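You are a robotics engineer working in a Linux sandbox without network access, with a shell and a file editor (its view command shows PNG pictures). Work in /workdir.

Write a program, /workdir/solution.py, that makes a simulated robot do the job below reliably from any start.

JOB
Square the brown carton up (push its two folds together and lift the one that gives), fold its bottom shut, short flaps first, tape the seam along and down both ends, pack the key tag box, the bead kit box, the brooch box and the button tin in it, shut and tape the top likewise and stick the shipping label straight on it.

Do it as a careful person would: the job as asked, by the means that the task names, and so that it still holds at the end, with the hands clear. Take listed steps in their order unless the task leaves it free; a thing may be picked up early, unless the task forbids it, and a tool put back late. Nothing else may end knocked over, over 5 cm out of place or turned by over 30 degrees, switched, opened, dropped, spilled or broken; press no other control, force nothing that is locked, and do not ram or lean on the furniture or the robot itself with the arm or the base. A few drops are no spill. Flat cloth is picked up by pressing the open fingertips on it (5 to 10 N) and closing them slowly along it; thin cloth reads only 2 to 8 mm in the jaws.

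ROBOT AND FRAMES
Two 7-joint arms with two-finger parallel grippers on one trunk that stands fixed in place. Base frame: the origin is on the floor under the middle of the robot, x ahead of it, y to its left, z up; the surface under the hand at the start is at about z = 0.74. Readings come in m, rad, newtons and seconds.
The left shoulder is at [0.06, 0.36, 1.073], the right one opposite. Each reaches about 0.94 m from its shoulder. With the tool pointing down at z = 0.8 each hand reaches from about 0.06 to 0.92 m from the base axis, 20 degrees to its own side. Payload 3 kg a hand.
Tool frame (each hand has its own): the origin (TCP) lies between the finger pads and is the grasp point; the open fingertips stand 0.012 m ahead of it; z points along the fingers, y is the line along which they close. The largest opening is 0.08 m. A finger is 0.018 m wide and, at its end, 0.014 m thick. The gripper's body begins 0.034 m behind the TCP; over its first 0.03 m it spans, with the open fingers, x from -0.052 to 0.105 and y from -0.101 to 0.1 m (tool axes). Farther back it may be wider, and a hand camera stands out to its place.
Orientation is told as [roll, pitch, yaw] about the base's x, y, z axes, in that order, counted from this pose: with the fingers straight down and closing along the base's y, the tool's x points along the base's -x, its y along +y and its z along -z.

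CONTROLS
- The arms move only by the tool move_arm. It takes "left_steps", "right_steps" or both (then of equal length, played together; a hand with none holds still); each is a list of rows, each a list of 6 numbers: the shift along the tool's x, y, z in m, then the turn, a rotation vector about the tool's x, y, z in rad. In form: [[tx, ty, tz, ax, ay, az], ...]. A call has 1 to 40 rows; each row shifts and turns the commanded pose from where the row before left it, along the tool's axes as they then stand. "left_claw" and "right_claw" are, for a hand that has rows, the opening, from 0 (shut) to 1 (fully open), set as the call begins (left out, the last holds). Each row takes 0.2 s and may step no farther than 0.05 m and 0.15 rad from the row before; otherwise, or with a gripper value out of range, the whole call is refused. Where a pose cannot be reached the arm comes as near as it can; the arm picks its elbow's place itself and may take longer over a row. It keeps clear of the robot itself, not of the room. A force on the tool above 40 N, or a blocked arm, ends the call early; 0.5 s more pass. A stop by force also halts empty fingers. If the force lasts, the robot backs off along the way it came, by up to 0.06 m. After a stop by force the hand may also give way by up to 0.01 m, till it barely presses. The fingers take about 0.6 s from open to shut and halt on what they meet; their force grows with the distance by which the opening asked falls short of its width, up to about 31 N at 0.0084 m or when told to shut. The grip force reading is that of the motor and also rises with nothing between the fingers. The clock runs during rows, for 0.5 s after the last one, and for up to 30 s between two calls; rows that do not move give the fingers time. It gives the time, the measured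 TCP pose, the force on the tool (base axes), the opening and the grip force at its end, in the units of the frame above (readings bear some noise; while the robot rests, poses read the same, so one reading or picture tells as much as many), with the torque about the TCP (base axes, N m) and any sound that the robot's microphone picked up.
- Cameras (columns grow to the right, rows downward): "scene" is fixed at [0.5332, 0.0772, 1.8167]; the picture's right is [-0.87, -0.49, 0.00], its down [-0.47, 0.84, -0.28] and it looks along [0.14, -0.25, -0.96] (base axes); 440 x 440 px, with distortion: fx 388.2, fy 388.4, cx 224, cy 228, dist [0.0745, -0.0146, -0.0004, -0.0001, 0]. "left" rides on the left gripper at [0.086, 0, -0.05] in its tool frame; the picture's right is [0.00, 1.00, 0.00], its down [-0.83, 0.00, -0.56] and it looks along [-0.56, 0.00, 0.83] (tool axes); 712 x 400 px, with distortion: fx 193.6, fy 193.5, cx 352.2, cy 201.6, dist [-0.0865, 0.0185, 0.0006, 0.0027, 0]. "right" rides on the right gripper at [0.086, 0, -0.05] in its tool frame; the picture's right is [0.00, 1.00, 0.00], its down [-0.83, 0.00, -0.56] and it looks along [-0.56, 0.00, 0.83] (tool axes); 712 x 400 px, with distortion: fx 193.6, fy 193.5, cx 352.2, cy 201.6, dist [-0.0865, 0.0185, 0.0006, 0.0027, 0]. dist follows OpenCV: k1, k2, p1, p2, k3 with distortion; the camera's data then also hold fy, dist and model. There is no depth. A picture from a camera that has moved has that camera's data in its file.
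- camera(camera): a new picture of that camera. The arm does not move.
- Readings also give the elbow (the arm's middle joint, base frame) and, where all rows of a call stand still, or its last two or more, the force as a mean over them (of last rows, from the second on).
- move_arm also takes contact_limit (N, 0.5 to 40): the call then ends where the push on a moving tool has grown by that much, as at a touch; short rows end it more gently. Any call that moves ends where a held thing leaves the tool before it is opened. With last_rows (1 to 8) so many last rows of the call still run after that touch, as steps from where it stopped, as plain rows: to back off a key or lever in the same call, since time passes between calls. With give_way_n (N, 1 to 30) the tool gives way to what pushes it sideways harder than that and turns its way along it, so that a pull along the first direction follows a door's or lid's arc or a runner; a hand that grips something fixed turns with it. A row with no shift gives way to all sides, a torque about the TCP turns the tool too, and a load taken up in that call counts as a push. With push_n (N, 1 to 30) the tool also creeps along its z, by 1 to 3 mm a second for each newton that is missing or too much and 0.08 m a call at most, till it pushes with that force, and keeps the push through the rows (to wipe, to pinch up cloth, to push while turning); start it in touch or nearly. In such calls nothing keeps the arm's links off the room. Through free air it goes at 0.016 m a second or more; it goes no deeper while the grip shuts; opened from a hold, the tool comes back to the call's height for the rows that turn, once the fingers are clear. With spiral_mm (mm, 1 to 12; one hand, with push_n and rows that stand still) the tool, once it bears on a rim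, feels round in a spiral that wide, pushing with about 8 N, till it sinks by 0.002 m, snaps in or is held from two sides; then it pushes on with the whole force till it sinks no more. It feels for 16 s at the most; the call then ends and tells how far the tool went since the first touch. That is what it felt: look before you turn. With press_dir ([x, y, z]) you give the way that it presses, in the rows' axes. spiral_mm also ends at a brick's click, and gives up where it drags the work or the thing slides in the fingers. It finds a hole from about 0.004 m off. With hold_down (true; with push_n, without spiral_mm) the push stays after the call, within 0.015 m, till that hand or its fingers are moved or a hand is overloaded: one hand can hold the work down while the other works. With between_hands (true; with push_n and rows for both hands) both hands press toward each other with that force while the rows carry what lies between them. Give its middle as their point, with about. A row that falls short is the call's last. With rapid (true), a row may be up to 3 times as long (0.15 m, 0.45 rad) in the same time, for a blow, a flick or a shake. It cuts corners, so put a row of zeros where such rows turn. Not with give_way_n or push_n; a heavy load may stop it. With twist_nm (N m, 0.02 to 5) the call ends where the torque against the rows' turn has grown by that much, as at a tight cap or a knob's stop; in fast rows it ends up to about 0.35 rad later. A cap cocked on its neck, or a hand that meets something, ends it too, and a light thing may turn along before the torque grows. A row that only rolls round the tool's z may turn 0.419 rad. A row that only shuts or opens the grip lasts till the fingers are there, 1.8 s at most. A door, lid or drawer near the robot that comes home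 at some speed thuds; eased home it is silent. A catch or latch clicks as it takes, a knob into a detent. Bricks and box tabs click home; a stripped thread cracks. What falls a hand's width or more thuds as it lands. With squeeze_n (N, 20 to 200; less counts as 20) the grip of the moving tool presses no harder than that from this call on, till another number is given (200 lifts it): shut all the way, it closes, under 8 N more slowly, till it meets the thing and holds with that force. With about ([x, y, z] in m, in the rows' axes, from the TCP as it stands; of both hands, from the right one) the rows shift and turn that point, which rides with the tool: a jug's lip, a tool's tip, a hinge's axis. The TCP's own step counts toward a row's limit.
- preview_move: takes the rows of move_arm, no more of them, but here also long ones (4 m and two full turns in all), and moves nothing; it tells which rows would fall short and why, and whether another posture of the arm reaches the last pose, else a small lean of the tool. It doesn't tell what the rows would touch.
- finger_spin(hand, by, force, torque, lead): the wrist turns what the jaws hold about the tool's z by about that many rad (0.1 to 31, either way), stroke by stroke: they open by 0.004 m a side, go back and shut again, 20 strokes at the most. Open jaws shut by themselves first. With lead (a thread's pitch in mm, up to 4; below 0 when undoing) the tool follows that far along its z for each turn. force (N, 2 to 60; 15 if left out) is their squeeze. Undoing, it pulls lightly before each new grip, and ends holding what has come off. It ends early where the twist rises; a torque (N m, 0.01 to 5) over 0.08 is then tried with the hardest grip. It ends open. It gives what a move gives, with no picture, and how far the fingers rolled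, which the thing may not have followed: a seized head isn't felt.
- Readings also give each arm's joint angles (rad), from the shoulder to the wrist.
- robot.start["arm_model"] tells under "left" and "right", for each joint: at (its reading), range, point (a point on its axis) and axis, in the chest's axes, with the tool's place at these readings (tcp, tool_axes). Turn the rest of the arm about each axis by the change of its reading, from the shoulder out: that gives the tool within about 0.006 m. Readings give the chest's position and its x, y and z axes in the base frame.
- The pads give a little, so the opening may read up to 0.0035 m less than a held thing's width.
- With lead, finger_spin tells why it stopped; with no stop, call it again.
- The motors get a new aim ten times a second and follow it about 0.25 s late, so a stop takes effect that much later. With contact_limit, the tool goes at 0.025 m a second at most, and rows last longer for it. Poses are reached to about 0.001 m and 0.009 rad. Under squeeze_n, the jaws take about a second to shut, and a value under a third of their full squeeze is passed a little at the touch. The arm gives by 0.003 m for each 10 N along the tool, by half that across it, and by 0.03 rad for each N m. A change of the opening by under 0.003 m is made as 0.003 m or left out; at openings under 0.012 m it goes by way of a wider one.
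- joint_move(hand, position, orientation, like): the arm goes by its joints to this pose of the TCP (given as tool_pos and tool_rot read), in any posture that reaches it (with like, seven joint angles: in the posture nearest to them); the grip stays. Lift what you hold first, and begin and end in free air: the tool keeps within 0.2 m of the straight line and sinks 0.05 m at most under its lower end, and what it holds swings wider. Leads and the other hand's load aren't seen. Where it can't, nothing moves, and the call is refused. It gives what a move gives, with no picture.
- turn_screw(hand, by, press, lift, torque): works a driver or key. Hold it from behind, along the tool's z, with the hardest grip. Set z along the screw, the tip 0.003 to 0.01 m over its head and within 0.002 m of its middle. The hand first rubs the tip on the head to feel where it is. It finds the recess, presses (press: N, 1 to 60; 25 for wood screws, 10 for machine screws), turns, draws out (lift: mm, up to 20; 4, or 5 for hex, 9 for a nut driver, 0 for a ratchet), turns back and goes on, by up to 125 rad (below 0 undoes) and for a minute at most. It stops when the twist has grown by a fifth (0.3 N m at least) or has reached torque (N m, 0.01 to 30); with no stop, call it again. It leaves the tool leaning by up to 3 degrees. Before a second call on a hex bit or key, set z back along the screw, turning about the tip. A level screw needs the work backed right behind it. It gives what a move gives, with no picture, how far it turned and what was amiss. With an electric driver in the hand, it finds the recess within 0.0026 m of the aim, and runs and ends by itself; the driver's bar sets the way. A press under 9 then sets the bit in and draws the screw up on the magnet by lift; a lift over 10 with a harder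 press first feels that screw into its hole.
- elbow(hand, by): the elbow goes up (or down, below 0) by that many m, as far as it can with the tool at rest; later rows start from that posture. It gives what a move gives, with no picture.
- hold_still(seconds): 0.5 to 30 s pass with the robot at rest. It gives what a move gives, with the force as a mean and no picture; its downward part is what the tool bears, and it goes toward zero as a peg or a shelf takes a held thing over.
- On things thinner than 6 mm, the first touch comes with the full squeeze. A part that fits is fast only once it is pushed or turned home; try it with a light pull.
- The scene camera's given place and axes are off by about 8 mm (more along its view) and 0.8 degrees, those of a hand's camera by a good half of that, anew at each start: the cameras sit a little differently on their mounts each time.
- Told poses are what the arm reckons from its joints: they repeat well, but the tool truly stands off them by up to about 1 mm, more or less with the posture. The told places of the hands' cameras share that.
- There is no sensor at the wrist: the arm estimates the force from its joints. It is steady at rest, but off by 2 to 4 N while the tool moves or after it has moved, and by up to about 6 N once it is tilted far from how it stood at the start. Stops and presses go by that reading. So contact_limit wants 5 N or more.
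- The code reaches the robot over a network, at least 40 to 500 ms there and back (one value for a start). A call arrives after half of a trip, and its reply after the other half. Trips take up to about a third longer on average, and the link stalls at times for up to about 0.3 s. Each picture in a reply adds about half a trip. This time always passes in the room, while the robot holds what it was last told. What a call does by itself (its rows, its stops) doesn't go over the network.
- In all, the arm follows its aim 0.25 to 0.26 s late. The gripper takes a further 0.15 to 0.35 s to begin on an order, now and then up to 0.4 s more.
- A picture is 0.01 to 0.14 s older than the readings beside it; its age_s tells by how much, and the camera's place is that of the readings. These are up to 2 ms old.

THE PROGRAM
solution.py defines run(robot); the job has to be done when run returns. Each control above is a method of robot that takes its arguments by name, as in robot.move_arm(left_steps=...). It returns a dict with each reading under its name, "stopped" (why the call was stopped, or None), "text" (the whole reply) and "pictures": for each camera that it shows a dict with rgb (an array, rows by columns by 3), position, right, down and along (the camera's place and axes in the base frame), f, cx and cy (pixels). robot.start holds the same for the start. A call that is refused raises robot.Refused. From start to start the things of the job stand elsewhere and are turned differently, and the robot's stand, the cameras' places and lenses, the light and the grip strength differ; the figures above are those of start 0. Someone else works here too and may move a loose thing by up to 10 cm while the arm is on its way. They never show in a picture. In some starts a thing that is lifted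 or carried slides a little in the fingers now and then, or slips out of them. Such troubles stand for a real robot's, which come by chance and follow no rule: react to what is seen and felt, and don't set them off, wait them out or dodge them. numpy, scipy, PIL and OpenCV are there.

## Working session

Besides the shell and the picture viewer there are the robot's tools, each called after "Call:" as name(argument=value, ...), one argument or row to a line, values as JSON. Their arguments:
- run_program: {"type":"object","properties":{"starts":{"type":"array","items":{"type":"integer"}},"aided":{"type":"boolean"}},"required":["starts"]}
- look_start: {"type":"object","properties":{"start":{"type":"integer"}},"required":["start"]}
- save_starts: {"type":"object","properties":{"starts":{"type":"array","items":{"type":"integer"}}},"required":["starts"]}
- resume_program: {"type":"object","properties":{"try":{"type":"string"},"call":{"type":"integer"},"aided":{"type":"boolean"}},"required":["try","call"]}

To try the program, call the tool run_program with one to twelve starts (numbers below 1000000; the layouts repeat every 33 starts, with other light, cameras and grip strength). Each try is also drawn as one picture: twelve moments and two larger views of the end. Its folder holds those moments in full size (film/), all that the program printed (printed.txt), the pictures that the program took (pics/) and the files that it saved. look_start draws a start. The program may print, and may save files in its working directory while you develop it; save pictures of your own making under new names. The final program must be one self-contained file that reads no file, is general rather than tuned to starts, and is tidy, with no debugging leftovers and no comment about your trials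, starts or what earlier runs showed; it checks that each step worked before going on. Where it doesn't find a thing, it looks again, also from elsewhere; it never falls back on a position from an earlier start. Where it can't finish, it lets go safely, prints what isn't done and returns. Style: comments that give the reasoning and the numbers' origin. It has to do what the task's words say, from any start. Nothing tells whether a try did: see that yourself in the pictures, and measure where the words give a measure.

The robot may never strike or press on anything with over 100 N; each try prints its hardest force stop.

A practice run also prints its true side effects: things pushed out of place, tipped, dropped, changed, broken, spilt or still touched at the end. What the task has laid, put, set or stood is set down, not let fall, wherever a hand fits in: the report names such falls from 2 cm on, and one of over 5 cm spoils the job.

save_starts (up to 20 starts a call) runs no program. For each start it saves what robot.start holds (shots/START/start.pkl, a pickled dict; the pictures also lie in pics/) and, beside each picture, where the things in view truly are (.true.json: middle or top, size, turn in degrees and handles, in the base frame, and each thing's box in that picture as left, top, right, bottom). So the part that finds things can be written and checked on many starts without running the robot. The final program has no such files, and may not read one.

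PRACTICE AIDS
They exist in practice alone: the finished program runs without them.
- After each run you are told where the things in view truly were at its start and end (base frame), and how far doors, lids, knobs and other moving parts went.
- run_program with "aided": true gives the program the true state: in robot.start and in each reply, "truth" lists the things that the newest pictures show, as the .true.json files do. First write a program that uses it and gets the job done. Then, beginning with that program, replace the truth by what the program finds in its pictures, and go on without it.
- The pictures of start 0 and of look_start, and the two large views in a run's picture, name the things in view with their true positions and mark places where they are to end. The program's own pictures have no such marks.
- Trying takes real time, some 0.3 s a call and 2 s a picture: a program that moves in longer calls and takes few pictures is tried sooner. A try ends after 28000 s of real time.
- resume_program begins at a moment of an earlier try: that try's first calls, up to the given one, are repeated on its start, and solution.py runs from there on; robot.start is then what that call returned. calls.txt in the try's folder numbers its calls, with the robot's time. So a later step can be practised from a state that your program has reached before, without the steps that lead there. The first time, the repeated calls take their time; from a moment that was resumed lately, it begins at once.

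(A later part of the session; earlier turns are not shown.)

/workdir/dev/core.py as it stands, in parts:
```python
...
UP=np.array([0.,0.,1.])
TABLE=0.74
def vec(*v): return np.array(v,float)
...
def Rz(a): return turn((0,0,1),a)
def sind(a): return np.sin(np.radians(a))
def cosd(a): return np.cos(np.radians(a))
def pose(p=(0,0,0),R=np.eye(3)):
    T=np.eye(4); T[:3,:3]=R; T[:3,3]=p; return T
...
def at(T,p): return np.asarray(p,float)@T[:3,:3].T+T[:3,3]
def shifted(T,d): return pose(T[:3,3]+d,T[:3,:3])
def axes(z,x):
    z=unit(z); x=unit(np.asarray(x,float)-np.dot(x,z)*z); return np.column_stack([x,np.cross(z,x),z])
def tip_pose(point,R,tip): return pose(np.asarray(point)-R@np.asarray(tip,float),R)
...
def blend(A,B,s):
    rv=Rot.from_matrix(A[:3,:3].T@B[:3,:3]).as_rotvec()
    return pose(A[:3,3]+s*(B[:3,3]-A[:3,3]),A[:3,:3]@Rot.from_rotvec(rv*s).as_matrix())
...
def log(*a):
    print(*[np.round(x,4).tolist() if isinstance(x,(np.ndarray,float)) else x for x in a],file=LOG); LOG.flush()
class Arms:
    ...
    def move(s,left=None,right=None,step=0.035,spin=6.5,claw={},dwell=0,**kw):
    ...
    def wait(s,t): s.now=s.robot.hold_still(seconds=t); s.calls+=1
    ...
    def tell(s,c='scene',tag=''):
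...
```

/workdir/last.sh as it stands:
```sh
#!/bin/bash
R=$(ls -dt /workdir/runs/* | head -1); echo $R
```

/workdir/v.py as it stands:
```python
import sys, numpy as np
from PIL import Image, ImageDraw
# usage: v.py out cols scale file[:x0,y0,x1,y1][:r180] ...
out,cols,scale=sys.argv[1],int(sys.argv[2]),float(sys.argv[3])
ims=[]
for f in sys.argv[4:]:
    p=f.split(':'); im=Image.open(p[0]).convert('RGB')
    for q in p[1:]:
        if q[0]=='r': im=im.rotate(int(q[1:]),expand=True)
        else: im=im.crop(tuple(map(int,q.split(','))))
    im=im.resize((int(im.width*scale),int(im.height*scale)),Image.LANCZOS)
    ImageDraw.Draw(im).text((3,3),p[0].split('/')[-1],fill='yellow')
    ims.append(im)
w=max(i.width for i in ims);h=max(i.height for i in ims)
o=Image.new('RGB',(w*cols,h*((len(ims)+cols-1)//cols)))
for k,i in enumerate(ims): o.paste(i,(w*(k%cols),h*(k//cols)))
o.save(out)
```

```bash
cd /workdir; R=$(./last.sh); cat $R/log.txt | cut -c1-260; ls $R/pics | grep png | tr '\n' ' '
```

```text
  TRUTH#1  babo=-0 bato=-0 bawa=116 brown carton [0.594, -0.046, 0.842] yaw -99.0 tilt 64 frbo=0 frto=1 lebo=0 leto=0 lewa=64 riwa=64
[0.561, -0.243, 0.744]
   !! SHORT left [0.881, 1.115, 0.059, 0.536, 0.002, 1.433, 0.766]
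#2 t71 L [0.5548, -0.2806, 0.989] err [-1.0, 1.1, -87.6] 0.2 F [-0.1, -0.7, -0.1] T [0.06, -0.22, -0.08] w 0.0799 0.1
#3 t75 L [0.5004, 0.1507, 1.0988] err [0.4, 0.7, -1.2] 0.4 F [-0.2, -0.8, -0.9] T [0.08, -0.21, -0.08] w 0.0799 0.1
#4 t78 L [0.6029, 0.0528, 0.9924] err [0.4, 0.7, -1.1] 0.3 F [-3.8, 0.6, 5.1] T [0.42, 0.26, 0.27] w 0.0799 0.1
#4 t78 R [0.5483, -0.289, 0.993] err [-0.1, 0.6, -0.5] 0.3 F [-1.8, 0.5, 0.2] T [-0.02, -0.39, -0.2] w 0.0799 0.0
[0.545, 0.368, -0.311, 2.21, 2.032, 1.403, -1.004] [-1.162, 0.173, 0.923, 2.569, 1.778, 1.319, -1.155]
#5 t80 L [0.6034, 0.0519, 0.8922] err [0.9, -0.2, -1.3] 0.3 F [-3.7, 0.6, 4.7] T [0.23, 0.25, 0.34] w 0.0799 0.0
#5 t80 R [0.5488, -0.2894, 0.8933] err [0.4, 0.2, -0.2] 0.3 F [-1.4, 0.6, 0.9] T [-0.13, -0.08, -0.12] w 0.0799 0.1
  TRUTH#6  babo=-0 bato=-0 bawa=116 brown carton [0.594, -0.046, 0.842] yaw -99.0 tilt 64 frbo=0 frto=1 lebo=0 leto=0 lewa=64 riwa=64
#7 t82 L [0.5874, -0.045, 0.8924] err [0.2, -0.3, -1.1] 0.3 F [-3.7, 1.8, 4.2] T [0.25, 0.26, 0.26] w 0.0799 0.2
#7 t82 R [0.5523, -0.261, 0.8934] err [-0.5, 0.9, -0.1] 0.3 F [-3.0, 0.7, 1.1] T [-0.13, -0.24, -0.21] w 0.0799 0.1
  TRUTH#8  babo=-0 bato=-0 bawa=99 brown carton [0.589, -0.077, 0.852] yaw -99.0 tilt 81 frbo=0 frto=1 lebo=0 leto=0 lewa=81 ribo=1
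#9 t84 L [0.5829, -0.0748, 0.8922] err [0.4, -0.5, -1.3] 0.3 F [-3.2, 1.2, 4.2] T [0.31, 0.23, 0.27] w 0.0799 0.1
#9 t84 R [0.5524, -0.2612, 0.8933] err [-0.4, 0.7, -0.2] 0.3 F [-3.0, 0.8, 1.0] T [-0.12, -0.24, -0.22] w 0.0799 0.0
  TRUTH#10  babo=-0 bato=-0 bawa=90 brown carton [0.586, -0.093, 0.853] yaw -99.0 tilt 89 frbo=0 frto=1 lebo=0 leto=0 lewa=90 riwa=90
#11 t84 L [0.5827, -0.0762, 0.8933] err [0.5, 0.1, -0.2] 0.3 F [-3.0, 3.0, 4.3] T [0.29, 0.24, 0.21] w 0.0799 0.1
#11 t84 R [0.5534, -0.2607, 0.8933] err [0.3, -0.7, -0.2] 0.3 F [-4.2, -1.6, 1.9] T [-0.18, -0.22, -0.2] w 0.0799 0.1
#12 t85 L [0.5832, -0.0763, 0.8928] err [1.3, 1.9, -0.7] 0.2 F [-2.6, 6.4, 4.3] T [0.26, 0.24, 0.2] w 0.0799 0.0
#12 t85 R [0.5534, -0.2605, 0.8933] err [-0.0, -2.5, -0.2] 0.3 F [-4.5, -4.3, 1.8] T [-0.12, -0.22, -0.2] w 0.0799 0.1
#13 t86 L [0.5833, -0.0759, 0.8925] err [1.7, 4.3, -1.0] 0.3 F [-1.8, 10.5, 5.9] T [0.22, 0.23, 0.16] w 0.0799 0.1
#13 t86 R [0.5533, -0.26, 0.8932] err [-0.4, -4.0, -0.3] 0.4 F [-5.2, -8.3, 2.6] T [-0.1, -0.19, -0.19] w 0.0799 0.1
  TRUTH#14  babo=-0 bato=-0 bawa=90 brown carton [0.587, -0.093, 0.853] yaw -99.0 tilt 90 frbo=0 frto=1 lebo=0 leto=0 lewa=90 riwa=90
#15 t91 L [0.6402, -0.1013, 0.9238] err [0.2, -0.3, -1.4] 0.2 F [-3.3, -1.4, 2.6] T [0.25, -0.1, 0.17] w 0.0799 0.0
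#15 t91 R [0.6399, -0.2788, 0.9251] err [-0.1, 0.2, -0.1] 0.4 F [-1.0, 0.8, 1.9] T [-0.07, -0.23, 0.02] w 0.0799 0.2
  TRUTH#16  babo=-0 bato=0 bawa=117 brown carton [0.641, -0.13, 0.866] yaw 168.0 tilt 90 frbo=0 frto=1 lebo=0 leto=0 lewa=63 ribo=1
[0.616, 0.675, -0.126, 1.689, 1.7, 1.0, 0.867] [-0.766, 0.609, 0.681, 1.986, 0.92, 1.119, 0.805]
#17 t93 L [0.6399, -0.1022, 0.8712] err [-0.1, -1.2, -1.5] 0.2 F [-3.1, -0.9, 3.1] T [0.09, -0.08, 0.22] w 0.0799 0.1
#17 t93 R [0.6404, -0.2791, 0.8727] err [0.4, -0.1, 0.0] 0.3 F [-0.8, 0.3, 0.8] T [0.04, -0.2, 0.08] w 0.0799 0.0
  TRUTH#18  babo=-0 bato=0 bawa=117 brown carton [0.641, -0.13, 0.866] yaw 168.0 tilt 90 frbo=0 frto=1 lebo=0 leto=0 lewa=63 riwa=63
#19 t95 L [0.6401, -0.0686, 0.8716] err [0.1, -1.6, -1.1] 0.2 F [-3.1, -1.3, 3.4] T [0.24, -0.12, 0.27] w 0.0799 0.1
#19 t95 R [0.64, -0.3128, 0.873] err [0.0, 0.2, 0.3] 0.3 F [-2.1, 0.6, 0.7] T [0.08, -0.01, -0.22] w 0.0799 0.0
  TRUTH#20  babo=-0 bato=0 bawa=117 brown carton [0.641, -0.13, 0.866] yaw 168.0 tilt 90 frbo=0 frto=1 lebo=0 leto=0 lewa=63
{'name': 'brown carton front bottom flap', 'centre': [0.641, -0.131, 0.955], 'handles': [[0.676, -0.138, 0.985]], 'moves': 'turns', 'axis': [0.98, -0.2, 0.0], 'pivot': [0.641, -0.13, 0.917], 'now': 0.4, 'shut_open': [90.0, 0.0]}
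{'name': 'brown carton back wall', 'centre': [0.546, -0.251, 0.866], 'moves': 'turns', 'axis': [0.0, 0.0, 1.0], 'pivot': [0.439, -0.227, 0.866], 'now': 117.1, 'shut_open': [90.0, 0.0]}
{'name': 'brown carton front top flap', 'centre': [0.641, -0.131, 0.778], 'handles': [[0.641, -0.132, 0.748]], 'moves': 'turns', 'axis': [-0.98, 0.2, 0.0], 'pivot': [0.641, -0.13, 0.816], 'now': 1.0, 'shut_open': [90.0, 0.0]}
{'name': 'brown carton left wall', 'centre': [0.703, -0.214, 0.866], 'moves': 'turns', 'axis': [0.0, 0.0, 1.0], 'pivot': [0.654, -0.272, 0.866], 'now': 62.9, 'shut_open': [90.0, 0.0]}
{'name': 'brown carton back bottom flap', 'centre': [0.546, -0.251, 0.955], 'handles': [[0.511, -0.244, 0.985]], 'moves': 'turns', 'axis': [-0.98, 0.2, 0.0], 'pivot': [0.546, -0.251, 0.917], 'now': -0.0, 'shut_open': [90.0, 0.0]}
{'name': 'brown carton left bottom flap', 'centre': [0.703, -0.214, 0.951], 'handles': [[0.687, -0.233, 0.981]], 'moves': 'turns', 'axis': [-0.63, -0.78, 0.0], 'pivot': [0.703, -0.214, 0.913], 'now': 0.5, 'shut_open': [90.0, 0.0]}
{'name': 'brown carton back top flap', 'centre': [0.546, -0.251, 0.778], 'handles': [[0.546, -0.251, 0.748]], 'moves': 'turns', 'axis': [0.98, -0.2, 0.0], 'pivot': [0.546, -0.251, 0.816], 'now': 0.1, 'shut_open': [90.0, 0.0]}
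{'name': 'brown carton left top flap', 'centre': [0.703, -0.214, 0.782], 'handles': [[0.703, -0.214, 0.752]], 'moves': 'turns', 'axis': [0.63, 0.78, 0.0], 'pivot': [0.703, -0.214, 0.82], 'now': 0.0, 'shut_open': [90.0, 0.0]}
  TRUTH#21  babo=-0 bato=0 bawa=117 brown carton [0.641, -0.13, 0.866] yaw 168.0 tilt 90 frbo=0 frto=1 lebo=0 leto=0 lewa=63
  TRUTH#22  babo=-0 bato=0 bawa=117 brown carton [0.641, -0.13, 0.866] yaw 168.0 tilt 90 frbo=0 frto=1 lebo=0 leto=0 lewa=63
060_scene.png 066_scene.png 068_scene.png 070_scene.png 074_scene.png 077_scene.png 079_scene.png 081_scene.png 082_left.png 083_right.png 
```

View /workdir/runs/013_start4/film.png

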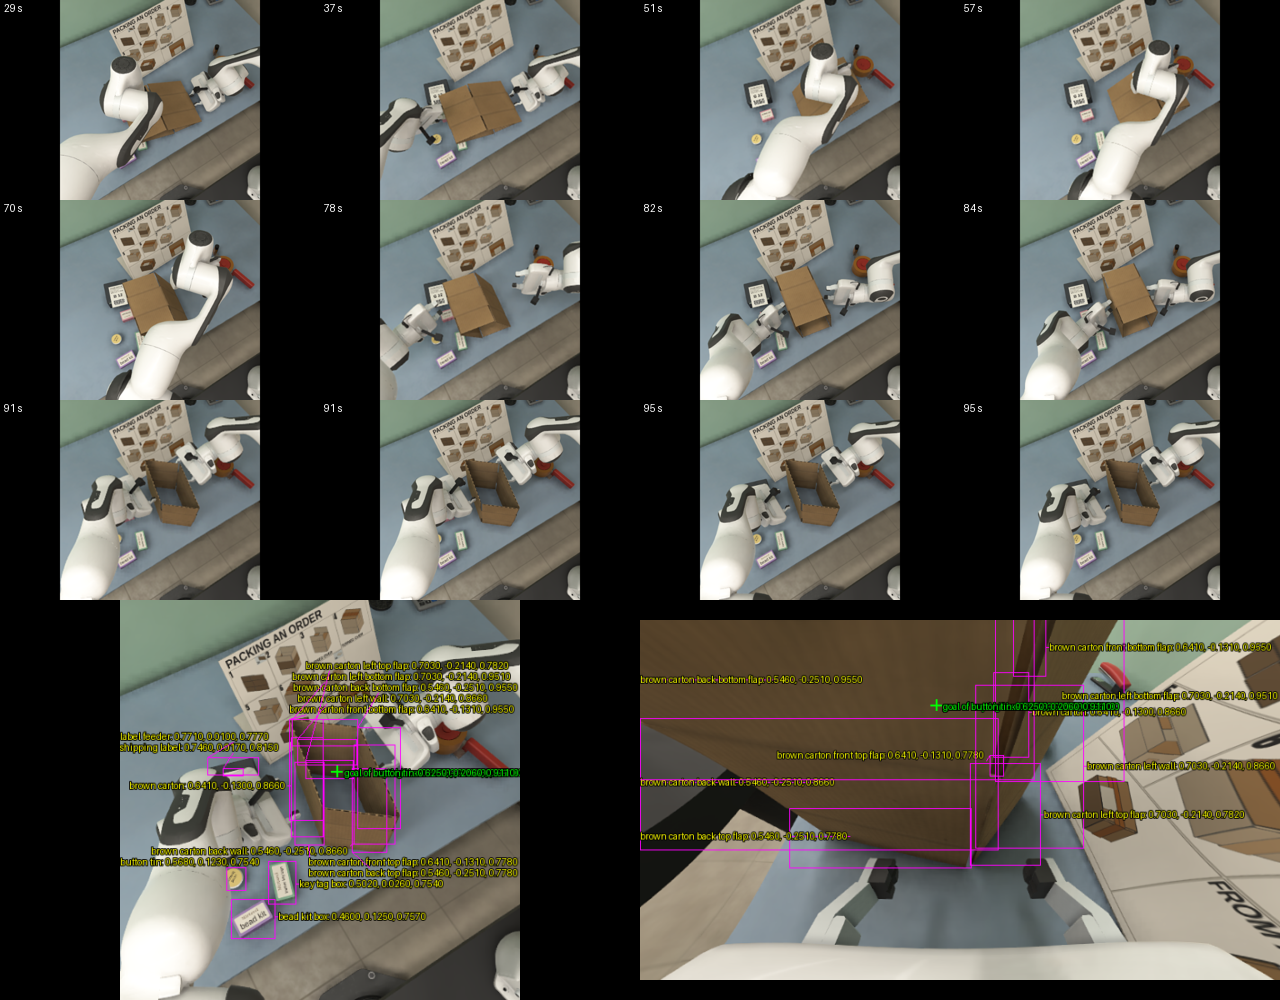

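```bash
cd /workdir; R=$(./last.sh); ls $R $R/film; tail -24 $R/calls.txt | tr '\n' ';'; python v.py tmp/a.png 3 1.2 $R/pics/074_scene.png $R/pics/077_scene.png $R/pics/081_scene.png
```

```text
/workdir/runs/013_start4:
calls.txt
film
film.png
log.txt
pics
printed.txt
solution.py

/workdir/runs/013_start4/film:
00_29s.png
01_37s.png
02_51s.png
03_57s.png
04_70s.png
05_78s.png
06_82s.png
07_84s.png
08_91s.png
09_91s.png
10_95s.png
11_95s.png
46 67.4 s camera;47 70.0 s move_arm;48 70.0 s camera;49 71.4 s move_arm;50 74.8 s move_arm;51 78.3 s move_arm;52 79.6 s move_arm;53 79.7 s camera;54 82.0 s move_arm;55 82.1 s camera;56 83.5 s move_arm;57 83.5 s camera;58 84.3 s move_arm;59 85.0 s move_arm;60 85.8 s move_arm;61 85.8 s camera;62 91.2 s move_arm;63 91.3 s camera;64 93.0 s move_arm;65 93.1 s camera;66 95.1 s move_arm;67 95.1 s camera;68 95.2 s camera;69 95.3 s camera;
```

View /workdir/tmp/a.png

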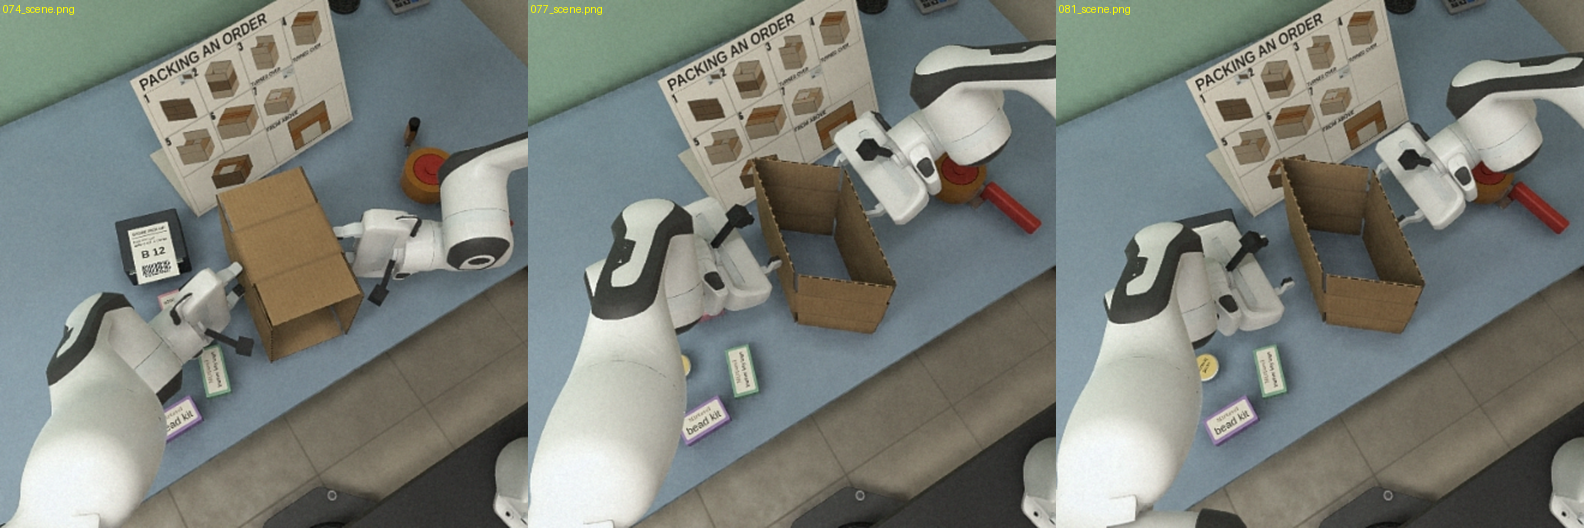

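```bash
cd /workdir; cat >> dev/core.py <<'EOF'
LEN,WID,HGT,FLAP,CARD=0.22,0.15,0.101,0.075,0.0035
def side_hand(B,s,along,tilt,gap,z=0.0,cam=1):
    # s=+1: hand on the box's +y wall
    zt=vec(0,-s*cosd(tilt),-sind(tilt)); xt=cam*vec(0,-s*sind(tilt),cosd(tilt))
    e=1 if tilt>0 else -1
    return B@tip_pose(vec(along,s*(WID/2+CARD+gap),z+0.009*e),axes(zt,xt),(0.009*e*cam,0,0.012))
EOF
cat > dev/e8.py <<'EOF'
def run(robot):
    b=Arms(robot)
    ex=Rz(-99)[:,0]; ey=Rz(-99)[:,1]
    Cp=vec(0.561, -0.243, 0.744)
    mid=Cp-ex*WID/2; mid[2]=TABLE+CARD+LEN/2
    B=pose(mid,np.column_stack([UP,-ex,-ey]))
    def both(B,gap,along=0.04,tilt=22,gl=0,shear=0): return dict(left=side_hand(B,1,along+shear,tilt,gap+gl),right=side_hand(B,-1,along-shear,tilt,gap))
    b.aim=both(B,-0.004)
    Bu=pose((0.6,-0.19,0.92),np.eye(3))
    B1=shifted(B,UP*0.02)
    b.move(**both(B1,-0.004),step=0.01); b.tell()
    b.wait(3); b.tell()
    for k in range(1,7):
        X=blend(shifted(B,UP*0.03),Bu,k/6)
        b.move(**both(X,-0.004),step=0.01,spin=3); b.tell(); log('   expected',at(X,(0,WID/2+CARD/2,0)))
EOF
cat dev/core.py dev/e8.py > solution.py
```

```text
(no output)
```

Call:
resume_program(
  try="013_start4",
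  call=60,
  aided=true,
)

```text
start 4: the program ran to its end; ended at 101 s after 16 calls; force stops 0; side effects: none; picture: runs/014_start4/film.png
truly, at the start (base frame, m): brown carton middle [0.578, -0.154, 0.742], turned -99.0 degrees; key tag box middle [0.502, 0.026, 0.754], turned -16.0 degrees; brown carton inside top [0.533, -0.147, 0.818], turned -99.0 degrees; bead kit box middle [0.46, 0.125, 0.757], turned -90.0 degrees; brooch box middle [0.652, 0.025, 0.756], turned 80.0 degrees; button tin middle [0.568, 0.123, 0.754], turned 123.0 degrees; shipping label middle [0.746, 0.017, 0.815], turned -105.0 degrees; brown carton back wall middle [0.554, -0.302, 0.751], turned to 178.0 degrees (shut 90.0, open 0.0); brown carton back top flap middle [0.642, -0.316, 0.751], turned to 0.0 degrees (shut 90.0, open 0.0); brown carton back bottom flap middle [0.467, -0.288, 0.751], turned to 0.0 degrees (shut 90.0, open 0.0); brown carton front top flap middle [0.665, -0.168, 0.742], turned to 0.0 degrees (shut 90.0, open 0.0); brown carton left wall middle [0.583, -0.119, 0.748], turned to 2.0 degrees (shut 90.0, open 0.0); brown carton front bottom flap middle [0.49, -0.14, 0.742], turned to 0.0 degrees (shut 90.0, open 0.0); brown carton left top flap middle [0.667, -0.132, 0.748], turned to 0.0 degrees (shut 90.0, open 0.0); label feeder middle [0.771, 0.01, 0.777], turned -105.0 degrees; red tape gun middle [0.596, -0.574, 0.769], turned 10.0 degrees
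truly, at the end (base frame, m): brown carton middle [0.698, -0.123, 0.866], turned 179.0 degrees; key tag box middle [0.502, 0.026, 0.754], turned -16.0 degrees; brown carton inside top [0.697, -0.2, 0.911], turned 179.0 degrees; bead kit box middle [0.46, 0.125, 0.757], turned -90.0 degrees; brooch box middle [0.652, 0.025, 0.756], turned 80.0 degrees; button tin middle [0.568, 0.123, 0.754], turned 123.0 degrees; brown carton back bottom flap middle [0.625, -0.258, 0.955], turned to -0.0 degrees (shut 90.0, open 0.0); brown carton back wall middle [0.625, -0.258, 0.866], turned to 118.1 degrees (shut 90.0, open 0.0); brown carton front bottom flap middle [0.698, -0.124, 0.955], turned to 1.4 degrees (shut 90.0, open 0.0); brown carton right bottom flap middle [0.55, -0.187, 0.951], turned to 0.8 degrees (shut 90.0, open 0.0); brown carton right wall middle [0.55, -0.187, 0.866], turned to 61.9 degrees (shut 90.0, open 0.0); brown carton back top flap middle [0.625, -0.258, 0.778], turned to -0.1 degrees (shut 90.0, open 0.0); brown carton left bottom flap middle [0.773, -0.194, 0.951], turned to 0.0 degrees (shut 90.0, open 0.0); brown carton front top flap middle [0.698, -0.124, 0.778], turned to 0.7 degrees (shut 90.0, open 0.0); brown carton left wall middle [0.773, -0.194, 0.866], turned to 61.9 degrees (shut 90.0, open 0.0); brown carton right top flap middle [0.551, -0.187, 0.782], turned to 1.3 degrees (shut 90.0, open 0.0)
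truly, parts that move: brown carton back wall turns from 90 (shut) to 0 (open) degrees: 178 at the start, 89.8 to 178 on the way, 118.1 at the end; brown carton back top flap turns from 90 (shut) to 0 (open) degrees: 0 at the start, -0.1 to 0 on the way, -0.1 at the end; brown carton back bottom flap turns from 90 (shut) to 0 (open) degrees: 0 at the start, 0 to 0 on the way, -0 at the end; brown carton front top flap turns from 90 (shut) to 0 (open) degrees: 0 at the start, -0.1 to 1.3 on the way, 0.7 at the end; brown carton left wall turns from 90 (shut) to 0 (open) degrees: 2 at the start, 2 to 90.2 on the way, 61.9 at the end; brown carton front bottom flap turns from 90 (shut) to 0 (open) degrees: 0 at the start, 0 to 1.5 on the way, 1.4 at the end; brown carton left top flap turns from 90 (shut) to 0 (open) degrees: 0 at the start, 0 to 0.2 on the way, 0.2 at the end; brown carton left bottom flap turns from 90 (shut) to 0 (open) degrees: 0 at the start, 0 to 0 on the way, 0 at the end
```

```bash
cd /workdir; R=$(./last.sh); cat $R/log.txt | cut -c1-260; ls $R/pics | grep png | tr '\n' ' '
```

```text
#1 t87 L [0.5828, -0.0756, 0.9023] err [1.2, 4.6, -11.2] 0.5 F [-2.2, 9.8, 3.0] T [0.06, 0.13, 0.22] w 0.0799 0.1
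#1 t87 R [0.5533, -0.2599, 0.9124] err [-0.4, -3.9, -1.1] 0.3 F [-3.2, -7.9, 0.6] T [-0.01, -0.18, -0.34] w 0.0799 0.1
  TRUTH#2  babo=-0 bato=-0 bawa=90 brown carton [0.588, -0.093, 0.872] yaw -146.0 tilt 90 frbo=0 frto=1 lebo=0 leto=0 lewa=90 ribo=1 riwa=90
  TRUTH#4  babo=-0 bato=-0 bawa=90 brown carton [0.588, -0.093, 0.872] yaw -147.0 tilt 90 frbo=0 frto=1 lebo=0 leto=0 lewa=90 ribo=1 riwa=90
#5 t92 L [0.5963, -0.0799, 0.9172] err [1.7, 4.4, -10.8] 0.3 F [-2.3, 8.2, 3.1] T [-0.03, 0.27, 0.22] w 0.0799 0.0
#5 t92 R [0.5703, -0.2641, 0.9309] err [-0.5, -3.5, -0.2] 0.2 F [-3.2, -7.4, 0.2] T [-0.2, -0.21, -0.18] w 0.0799 0.0
  TRUTH#6  babo=-0 bato=-0 bawa=90 brown carton [0.594, -0.097, 0.886] yaw 176.0 tilt 88 frbo=0 frto=1 lebo=0 leto=0 lewa=90 ribo=1 rito=1 riwa=90
   expected [0.5875, -0.0964, 0.8882]
#7 t94 L [0.609, -0.0837, 0.9211] err [2.1, 4.4, -9.2] 0.3 F [-3.4, 9.3, 6.3] T [0.05, 0.0, 0.25] w 0.0799 0.1
#7 t94 R [0.5873, -0.2687, 0.9358] err [-0.5, -3.7, 0.4] 0.6 F [-3.5, -7.3, -0.1] T [-0.21, -0.2, -0.21] w 0.0799 0.1
  TRUTH#8  babo=-0 bato=-0 bawa=92 brown carton [0.6, -0.101, 0.892] yaw 178.0 tilt 87 frbo=0 frto=0 lebo=0 leto=0 lewa=88 ribo=1 rito=3 riwa=88
   expected [0.59, -0.0997, 0.8935]
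#9 t96 L [0.62, -0.0878, 0.9223] err [2.0, 3.9, -8.5] 0.4 F [-1.6, 8.6, 7.4] T [0.04, 0.13, 0.31] w 0.0796 0.1
#9 t96 R [0.604, -0.2729, 0.9367] err [-0.0, -3.9, 0.1] 0.5 F [-2.9, -6.5, -1.6] T [-0.2, -0.36, -0.02] w 0.0799 0.1
  TRUTH#10  babo=-0 bato=-0 bawa=94 brown carton [0.608, -0.105, 0.9] yaw 179.0 tilt 86 frbo=0 frto=0 lebo=0 leto=0 lewa=86 ribo=1 riwa=86
   expected [0.5924, -0.103, 0.8993]
   !! SHORT left [0.593, 0.62, -0.07, 1.815, 1.939, 0.932, 0.161]
#11 t98 L [0.6278, -0.0942, 0.9196] err [0.4, 0.8, -10.1] 0.4 F [-1.6, 2.6, 2.8] T [-0.01, 0.03, 0.23] w 0.0799 0.0
#11 t98 R [0.6181, -0.2734, 0.9354] err [-0.5, -0.7, 0.6] 0.5 F [-3.0, -1.7, 2.1] T [-0.2, -0.1, -0.12] w 0.0799 0.1
  TRUTH#12  babo=-0 bato=-0 bawa=110 brown carton [0.612, -0.114, 0.901] yaw -176.0 tilt 76 frbo=1 frto=-0 lebo=0 leto=0 lewa=70 ribo=1 rito=2 riwa=70
   expected [0.5947, -0.1064, 0.9056]
#13 t100 L [0.6339, -0.0995, 0.9273] err [-0.9, -1.4, -0.4] 0.3 F [-2.5, 0.9, 3.6] T [0.15, -0.15, 0.2] w 0.0799 0.1
#13 t100 R [0.6311, -0.2747, 0.9301] err [0.4, 1.3, -0.7] 0.5 F [-1.5, 0.6, 0.8] T [-0.05, -0.13, -0.21] w 0.0799 0.0
  TRUTH#14  babo=-0 bato=-0 bawa=118 brown carton [0.649, -0.127, 0.898] yaw -177.0 tilt 76 frbo=2 frto=-0 lebo=0 leto=0 lewa=62 ribo=1 rito=1 riwa=62
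   expected [0.5972, -0.1098, 0.9126]
#15 t101 L [0.6397, -0.1022, 0.9248] err [-0.3, -1.2, -0.4] 0.4 F [-3.3, 0.1, 3.7] T [0.16, -0.09, 0.23] w 0.0799 0.0
#15 t101 R [0.6405, -0.2775, 0.925] err [0.5, 1.5, -0.2] 0.6 F [-1.0, 0.9, 0.3] T [0.03, -0.15, 0.02] w 0.0799 0.0
  TRUTH#16  babo=-0 bato=-0 bawa=118 brown carton [0.698, -0.123, 0.866] yaw 179.0 tilt 90 frbo=1 frto=1 lebo=0 lewa=62 ribo=1 rito=1 riwa=62
   expected [0.6, -0.1132, 0.92]
078_scene.png 080_scene.png 082_scene.png 084_scene.png 086_scene.png 088_scene.png 090_scene.png 092_scene.png 
```

```bash
cd /workdir; cat > dev/e8.py <<'EOF'
def run(robot):
    b=Arms(robot)
    log(robot.start['text'])
    ex=Rz(-99)[:,0]; ey=Rz(-99)[:,1]
    Cp=vec(0.561, -0.243, 0.744)
    mid=Cp-ex*WID/2; mid[2]=TABLE+CARD+LEN/2
    B=pose(mid,np.column_stack([UP,-ex,-ey]))
    def both(B,gap,along=0.04,tilt=22,gl=0,shear=0): return dict(left=side_hand(B,1,along+shear,tilt,gap+gl),right=side_hand(B,-1,along-shear,tilt,gap))
    b.aim=both(B,-0.004)
    Bu=pose((0.6,-0.19,0.92),np.eye(3))
    B1=shifted(B,UP*0.02)
    b.move(**both(B1,-0.004),step=0.01); log(b.now['text'])
    b.move(**both(B1,-0.004),step=0.01,dwell=4); log(b.now['text'])
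    b.move(**both(shifted(B,UP*0.04),-0.004),step=0.004); log(b.now['text'])
    b.move(**both(shifted(B,UP*0.06),-0.004),step=0.01); b.tell()
EOF
cat dev/core.py dev/e8.py > solution.py
```

```text
(no output)
```

Call:
resume_program(
  try="013_start4",
  call=60,
  aided=true,
)

```text
start 4: the program ran to its end; ended at 91 s after 5 calls; force stops 0; side effects: order carton is still touched; order carton back is still touched; picture: runs/015_start4/film.png
truly, at the start (base frame, m): brown carton middle [0.578, -0.154, 0.742], turned -99.0 degrees; key tag box middle [0.502, 0.026, 0.754], turned -16.0 degrees; brown carton inside top [0.533, -0.147, 0.818], turned -99.0 degrees; bead kit box middle [0.46, 0.125, 0.757], turned -90.0 degrees; brooch box middle [0.652, 0.025, 0.756], turned 80.0 degrees; button tin middle [0.568, 0.123, 0.754], turned 123.0 degrees; shipping label middle [0.746, 0.017, 0.815], turned -105.0 degrees; brown carton back wall middle [0.554, -0.302, 0.751], turned to 178.0 degrees (shut 90.0, open 0.0); brown carton back top flap middle [0.642, -0.316, 0.751], turned to 0.0 degrees (shut 90.0, open 0.0); brown carton back bottom flap middle [0.467, -0.288, 0.751], turned to 0.0 degrees (shut 90.0, open 0.0); brown carton front top flap middle [0.665, -0.168, 0.742], turned to 0.0 degrees (shut 90.0, open 0.0); brown carton left wall middle [0.583, -0.119, 0.748], turned to 2.0 degrees (shut 90.0, open 0.0); brown carton front bottom flap middle [0.49, -0.14, 0.742], turned to 0.0 degrees (shut 90.0, open 0.0); brown carton left top flap middle [0.667, -0.132, 0.748], turned to 0.0 degrees (shut 90.0, open 0.0); label feeder middle [0.771, 0.01, 0.777], turned -105.0 degrees; red tape gun middle [0.596, -0.574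, 0.769], turned 10.0 degrees
truly, at the end (base frame, m): brown carton middle [0.589, -0.093, 0.911], turned -152.0 degrees; key tag box middle [0.502, 0.026, 0.754], turned -16.0 degrees; bead kit box middle [0.46, 0.125, 0.757], turned -90.0 degrees; shipping label middle [0.746, 0.017, 0.815], turned -105.0 degrees; brown carton back wall middle [0.562, -0.244, 0.914], turned to 89.4 degrees (shut 90.0, open 0.0); brown carton front bottom flap middle [0.501, -0.078, 0.912], turned to 0.4 degrees (shut 90.0, open 0.0); brown carton back bottom flap middle [0.475, -0.229, 0.914], turned to -0.0 degrees (shut 90.0, open 0.0); brown carton front top flap middle [0.676, -0.109, 0.911], turned to 1.3 degrees (shut 90.0, open 0.0); brown carton back top flap middle [0.65, -0.26, 0.913], turned to -0.0 degrees (shut 90.0, open 0.0); brown carton left wall middle [0.576, -0.169, 1.024], turned to 90.7 degrees (shut 90.0, open 0.0); brown carton left bottom flap middle [0.492, -0.154, 1.025], turned to 0.0 degrees (shut 90.0, open 0.0); brown carton left top flap middle [0.659, -0.183, 1.024], turned to 0.0 degrees (shut 90.0, open 0.0); brown carton right wall middle [0.575, -0.169, 0.801], turned to 90.7 degrees (shut 90.0, open 0.0); brown carton right bottom flap middle [0.491, -0.154, 0.801], turned to 0.8 degrees (shut 90.0, open 0.0); label feeder middle [0.771, 0.01, 0.777], turned -105.0 degrees; red tape gun middle [0.596, -0.574, 0.769], turned 10.0 degrees
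truly, parts that move: brown carton back wall turns from 90 (shut) to 0 (open) degrees: 178 at the start, 89.4 to 178 on the way, 89.4 at the end; brown carton back top flap turns from 90 (shut) to 0 (open) degrees: 0 at the start, 0 to 0 on the way, -0 at the end; brown carton back bottom flap turns from 90 (shut) to 0 (open) degrees: 0 at the start, 0 to 0 on the way, -0 at the end; brown carton front top flap turns from 90 (shut) to 0 (open) degrees: 0 at the start, 0 to 1.3 on the way, 1.3 at the end; brown carton left wall turns from 90 (shut) to 0 (open) degrees: 2 at the start, 2 to 90.7 on the way, 90.7 at the end; brown carton front bottom flap turns from 90 (shut) to 0 (open) degrees: 0 at the start, 0 to 0.4 on the way, 0.4 at the end; brown carton left top flap turns from 90 (shut) to 0 (open) degrees: 0 at the start, 0 to 0 on the way, 0 at the end; brown carton left bottom flap turns from 90 (shut) to 0 (open) degrees: 0 at the start, 0 to 0 on the way, 0 at the end
```

```bash
cd /workdir; R=$(./last.sh); cat $R/log.txt | cut -c1-260 | grep -v -e chest -e torque -e gripper_force -e _width
```

```text
time_s: 85.8
left_tool_pos: [0.5824, -0.076, 0.8844]
left_tool_rot: [-1.571, 0.003, 0.225]
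left_contact_force: [-3.2, 9.9, 7.8]
left_joint angles: [0.604, 0.665, -0.113, 2.018, 2.276, 1.312, -1.173]
left_elbow: [0.279, 0.2199, 1.2711]
right_tool_pos: [0.5533, -0.2602, 0.8933]
right_tool_rot: [1.569, -0.004, -0.544]
right_contact_force: [-4.1, -8.6, 2.9]
right_joint angles: [-1.023, 0.599, 0.822, 2.466, 1.733, 1.105, -1.426]
right_elbow: [0.2292, -0.52, 1.302]
left joints allow a turn about the tool's z of: [2.967, -3.316]
right joints allow a turn about the tool's z of: [3.491, -2.094]
#1 t87 L [0.5827, -0.0755, 0.9026] err [1.1, 4.7, -10.9] 0.5 F [-2.1, 9.6, 3.0] T [0.05, 0.1, 0.21] w 0.0799 0.1
#1 t87 R [0.5533, -0.2598, 0.9119] err [-0.4, -3.8, -1.6] 0.3 F [-3.2, -8.3, 0.5] T [0.03, -0.18, -0.28] w 0.0799 0.1
time_s: 86.8
left_tool_pos: [0.5827, -0.0755, 0.9026]
left_tool_rot: [-1.569, 0.007, 0.232]
left_contact_force: [-2.1, 9.6, 3.0]
left_joint angles: [0.604, 0.618, -0.11, 2.037, 2.272, 1.29, -1.154]
left_elbow: [0.2709, 0.2258, 1.2829]
right_tool_pos: [0.5533, -0.2598, 0.9119]
right_tool_rot: [1.567, 0.0, -0.544]
right_contact_force: [-3.2, -8.3, 0.5]
right_joint angles: [-1.047, 0.531, 0.859, 2.491, 1.756, 1.121, -1.384]
right_elbow: [0.2171, -0.5071, 1.318]
left joints allow a turn about the tool's z of: [2.967, -3.316]
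right joints allow a turn about the tool's z of: [3.491, -2.269]
#2 t88 L [0.5828, -0.0755, 0.903] err [1.2, 4.7, -10.5] 0.4 F [-2.1, 9.7, 3.4] T [0.06, 0.18, 0.19] w 0.0799 0.1
#2 t88 R [0.5531, -0.2597, 0.9121] err [-0.6, -3.7, -1.4] 0.3 F [-3.3, -8.3, 0.5] T [0.03, -0.18, -0.28] w 0.0799 0.1
time_s: 88.3
left_tool_pos: [0.5828, -0.0755, 0.903]
left_tool_rot: [-1.569, 0.005, 0.232]
left_contact_force: [-2.1, 9.7, 3.4]
left_mean force: [-2.15, 9.71, 3.44]
left_joint angles: [0.604, 0.618, -0.11, 2.037, 2.272, 1.288, -1.154]
left_elbow: [0.2709, 0.2258, 1.2829]
right_tool_pos: [0.5531, -0.2597, 0.9121]
right_tool_rot: [1.567, 0.0, -0.544]
right_contact_force: [-3.3, -8.3, 0.5]
right_mean force: [-3.3, -8.26, 0.48]
right_joint angles: [-1.047, 0.531, 0.859, 2.491, 1.754, 1.122, -1.384]
right_elbow: [0.2171, -0.5071, 1.318]
left joints allow a turn about the tool's z of: [2.967, -3.316]
right joints allow a turn about the tool's z of: [3.491, -2.269]
#3 t90 L [0.583, -0.076, 0.9227] err [1.4, 4.2, -10.8] 0.3 F [-2.9, 8.8, 2.6] T [-0.07, 0.23, 0.23] w 0.0799 0.0
#3 t90 R [0.5537, -0.2599, 0.9328] err [-0.0, -3.9, -0.7] 0.3 F [-3.5, -8.8, -0.6] T [-0.02, -0.26, -0.31] w 0.0799 0.0
time_s: 89.9
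left_tool_pos: [0.583, -0.076, 0.9227]
left_tool_rot: [-1.571, 0.005, 0.23]
left_contact_force: [-2.9, 8.8, 2.6]
left_joint angles: [0.632, 0.572, -0.138, 2.053, 2.271, 1.276, -1.124]
left_elbow: [0.26, 0.2271, 1.294]
right_tool_pos: [0.5537, -0.2599, 0.9328]
right_tool_rot: [1.567, 0.0, -0.544]
right_contact_force: [-3.5, -8.8, -0.6]
right_joint angles: [-1.075, 0.454, 0.897, 2.513, 1.775, 1.147, -1.337]
right_elbow: [0.2041, -0.4919, 1.335]
left joints allow a turn about the tool's z of: [2.618, -3.316]
right joints allow a turn about the tool's z of: [3.316, -2.269]
#4 t91 L [0.5837, -0.0753, 0.9419] err [2.1, 4.9, -11.6] 0.5 F [-3.1, 9.6, 2.7] T [-0.02, 0.24, 0.26] w 0.0799 0.0
#4 t91 R [0.5536, -0.2596, 0.9529] err [-0.1, -3.6, -0.6] 0.3 F [-4.0, -10.2, 0.1] T [0.03, -0.14, -0.19] w 0.0799 0.1
  TRUTH#5  babo=-0 bato=-0 bawa=89 brown carton [0.589, -0.093, 0.911] yaw -154.0 tilt 90 frbo=0 frto=1 lebo=0 leto=0 lewa=91 red tape gun [0.596, -0.574, 0.769] yaw 10.0 tilt 0 ribo=1 riwa=91
```

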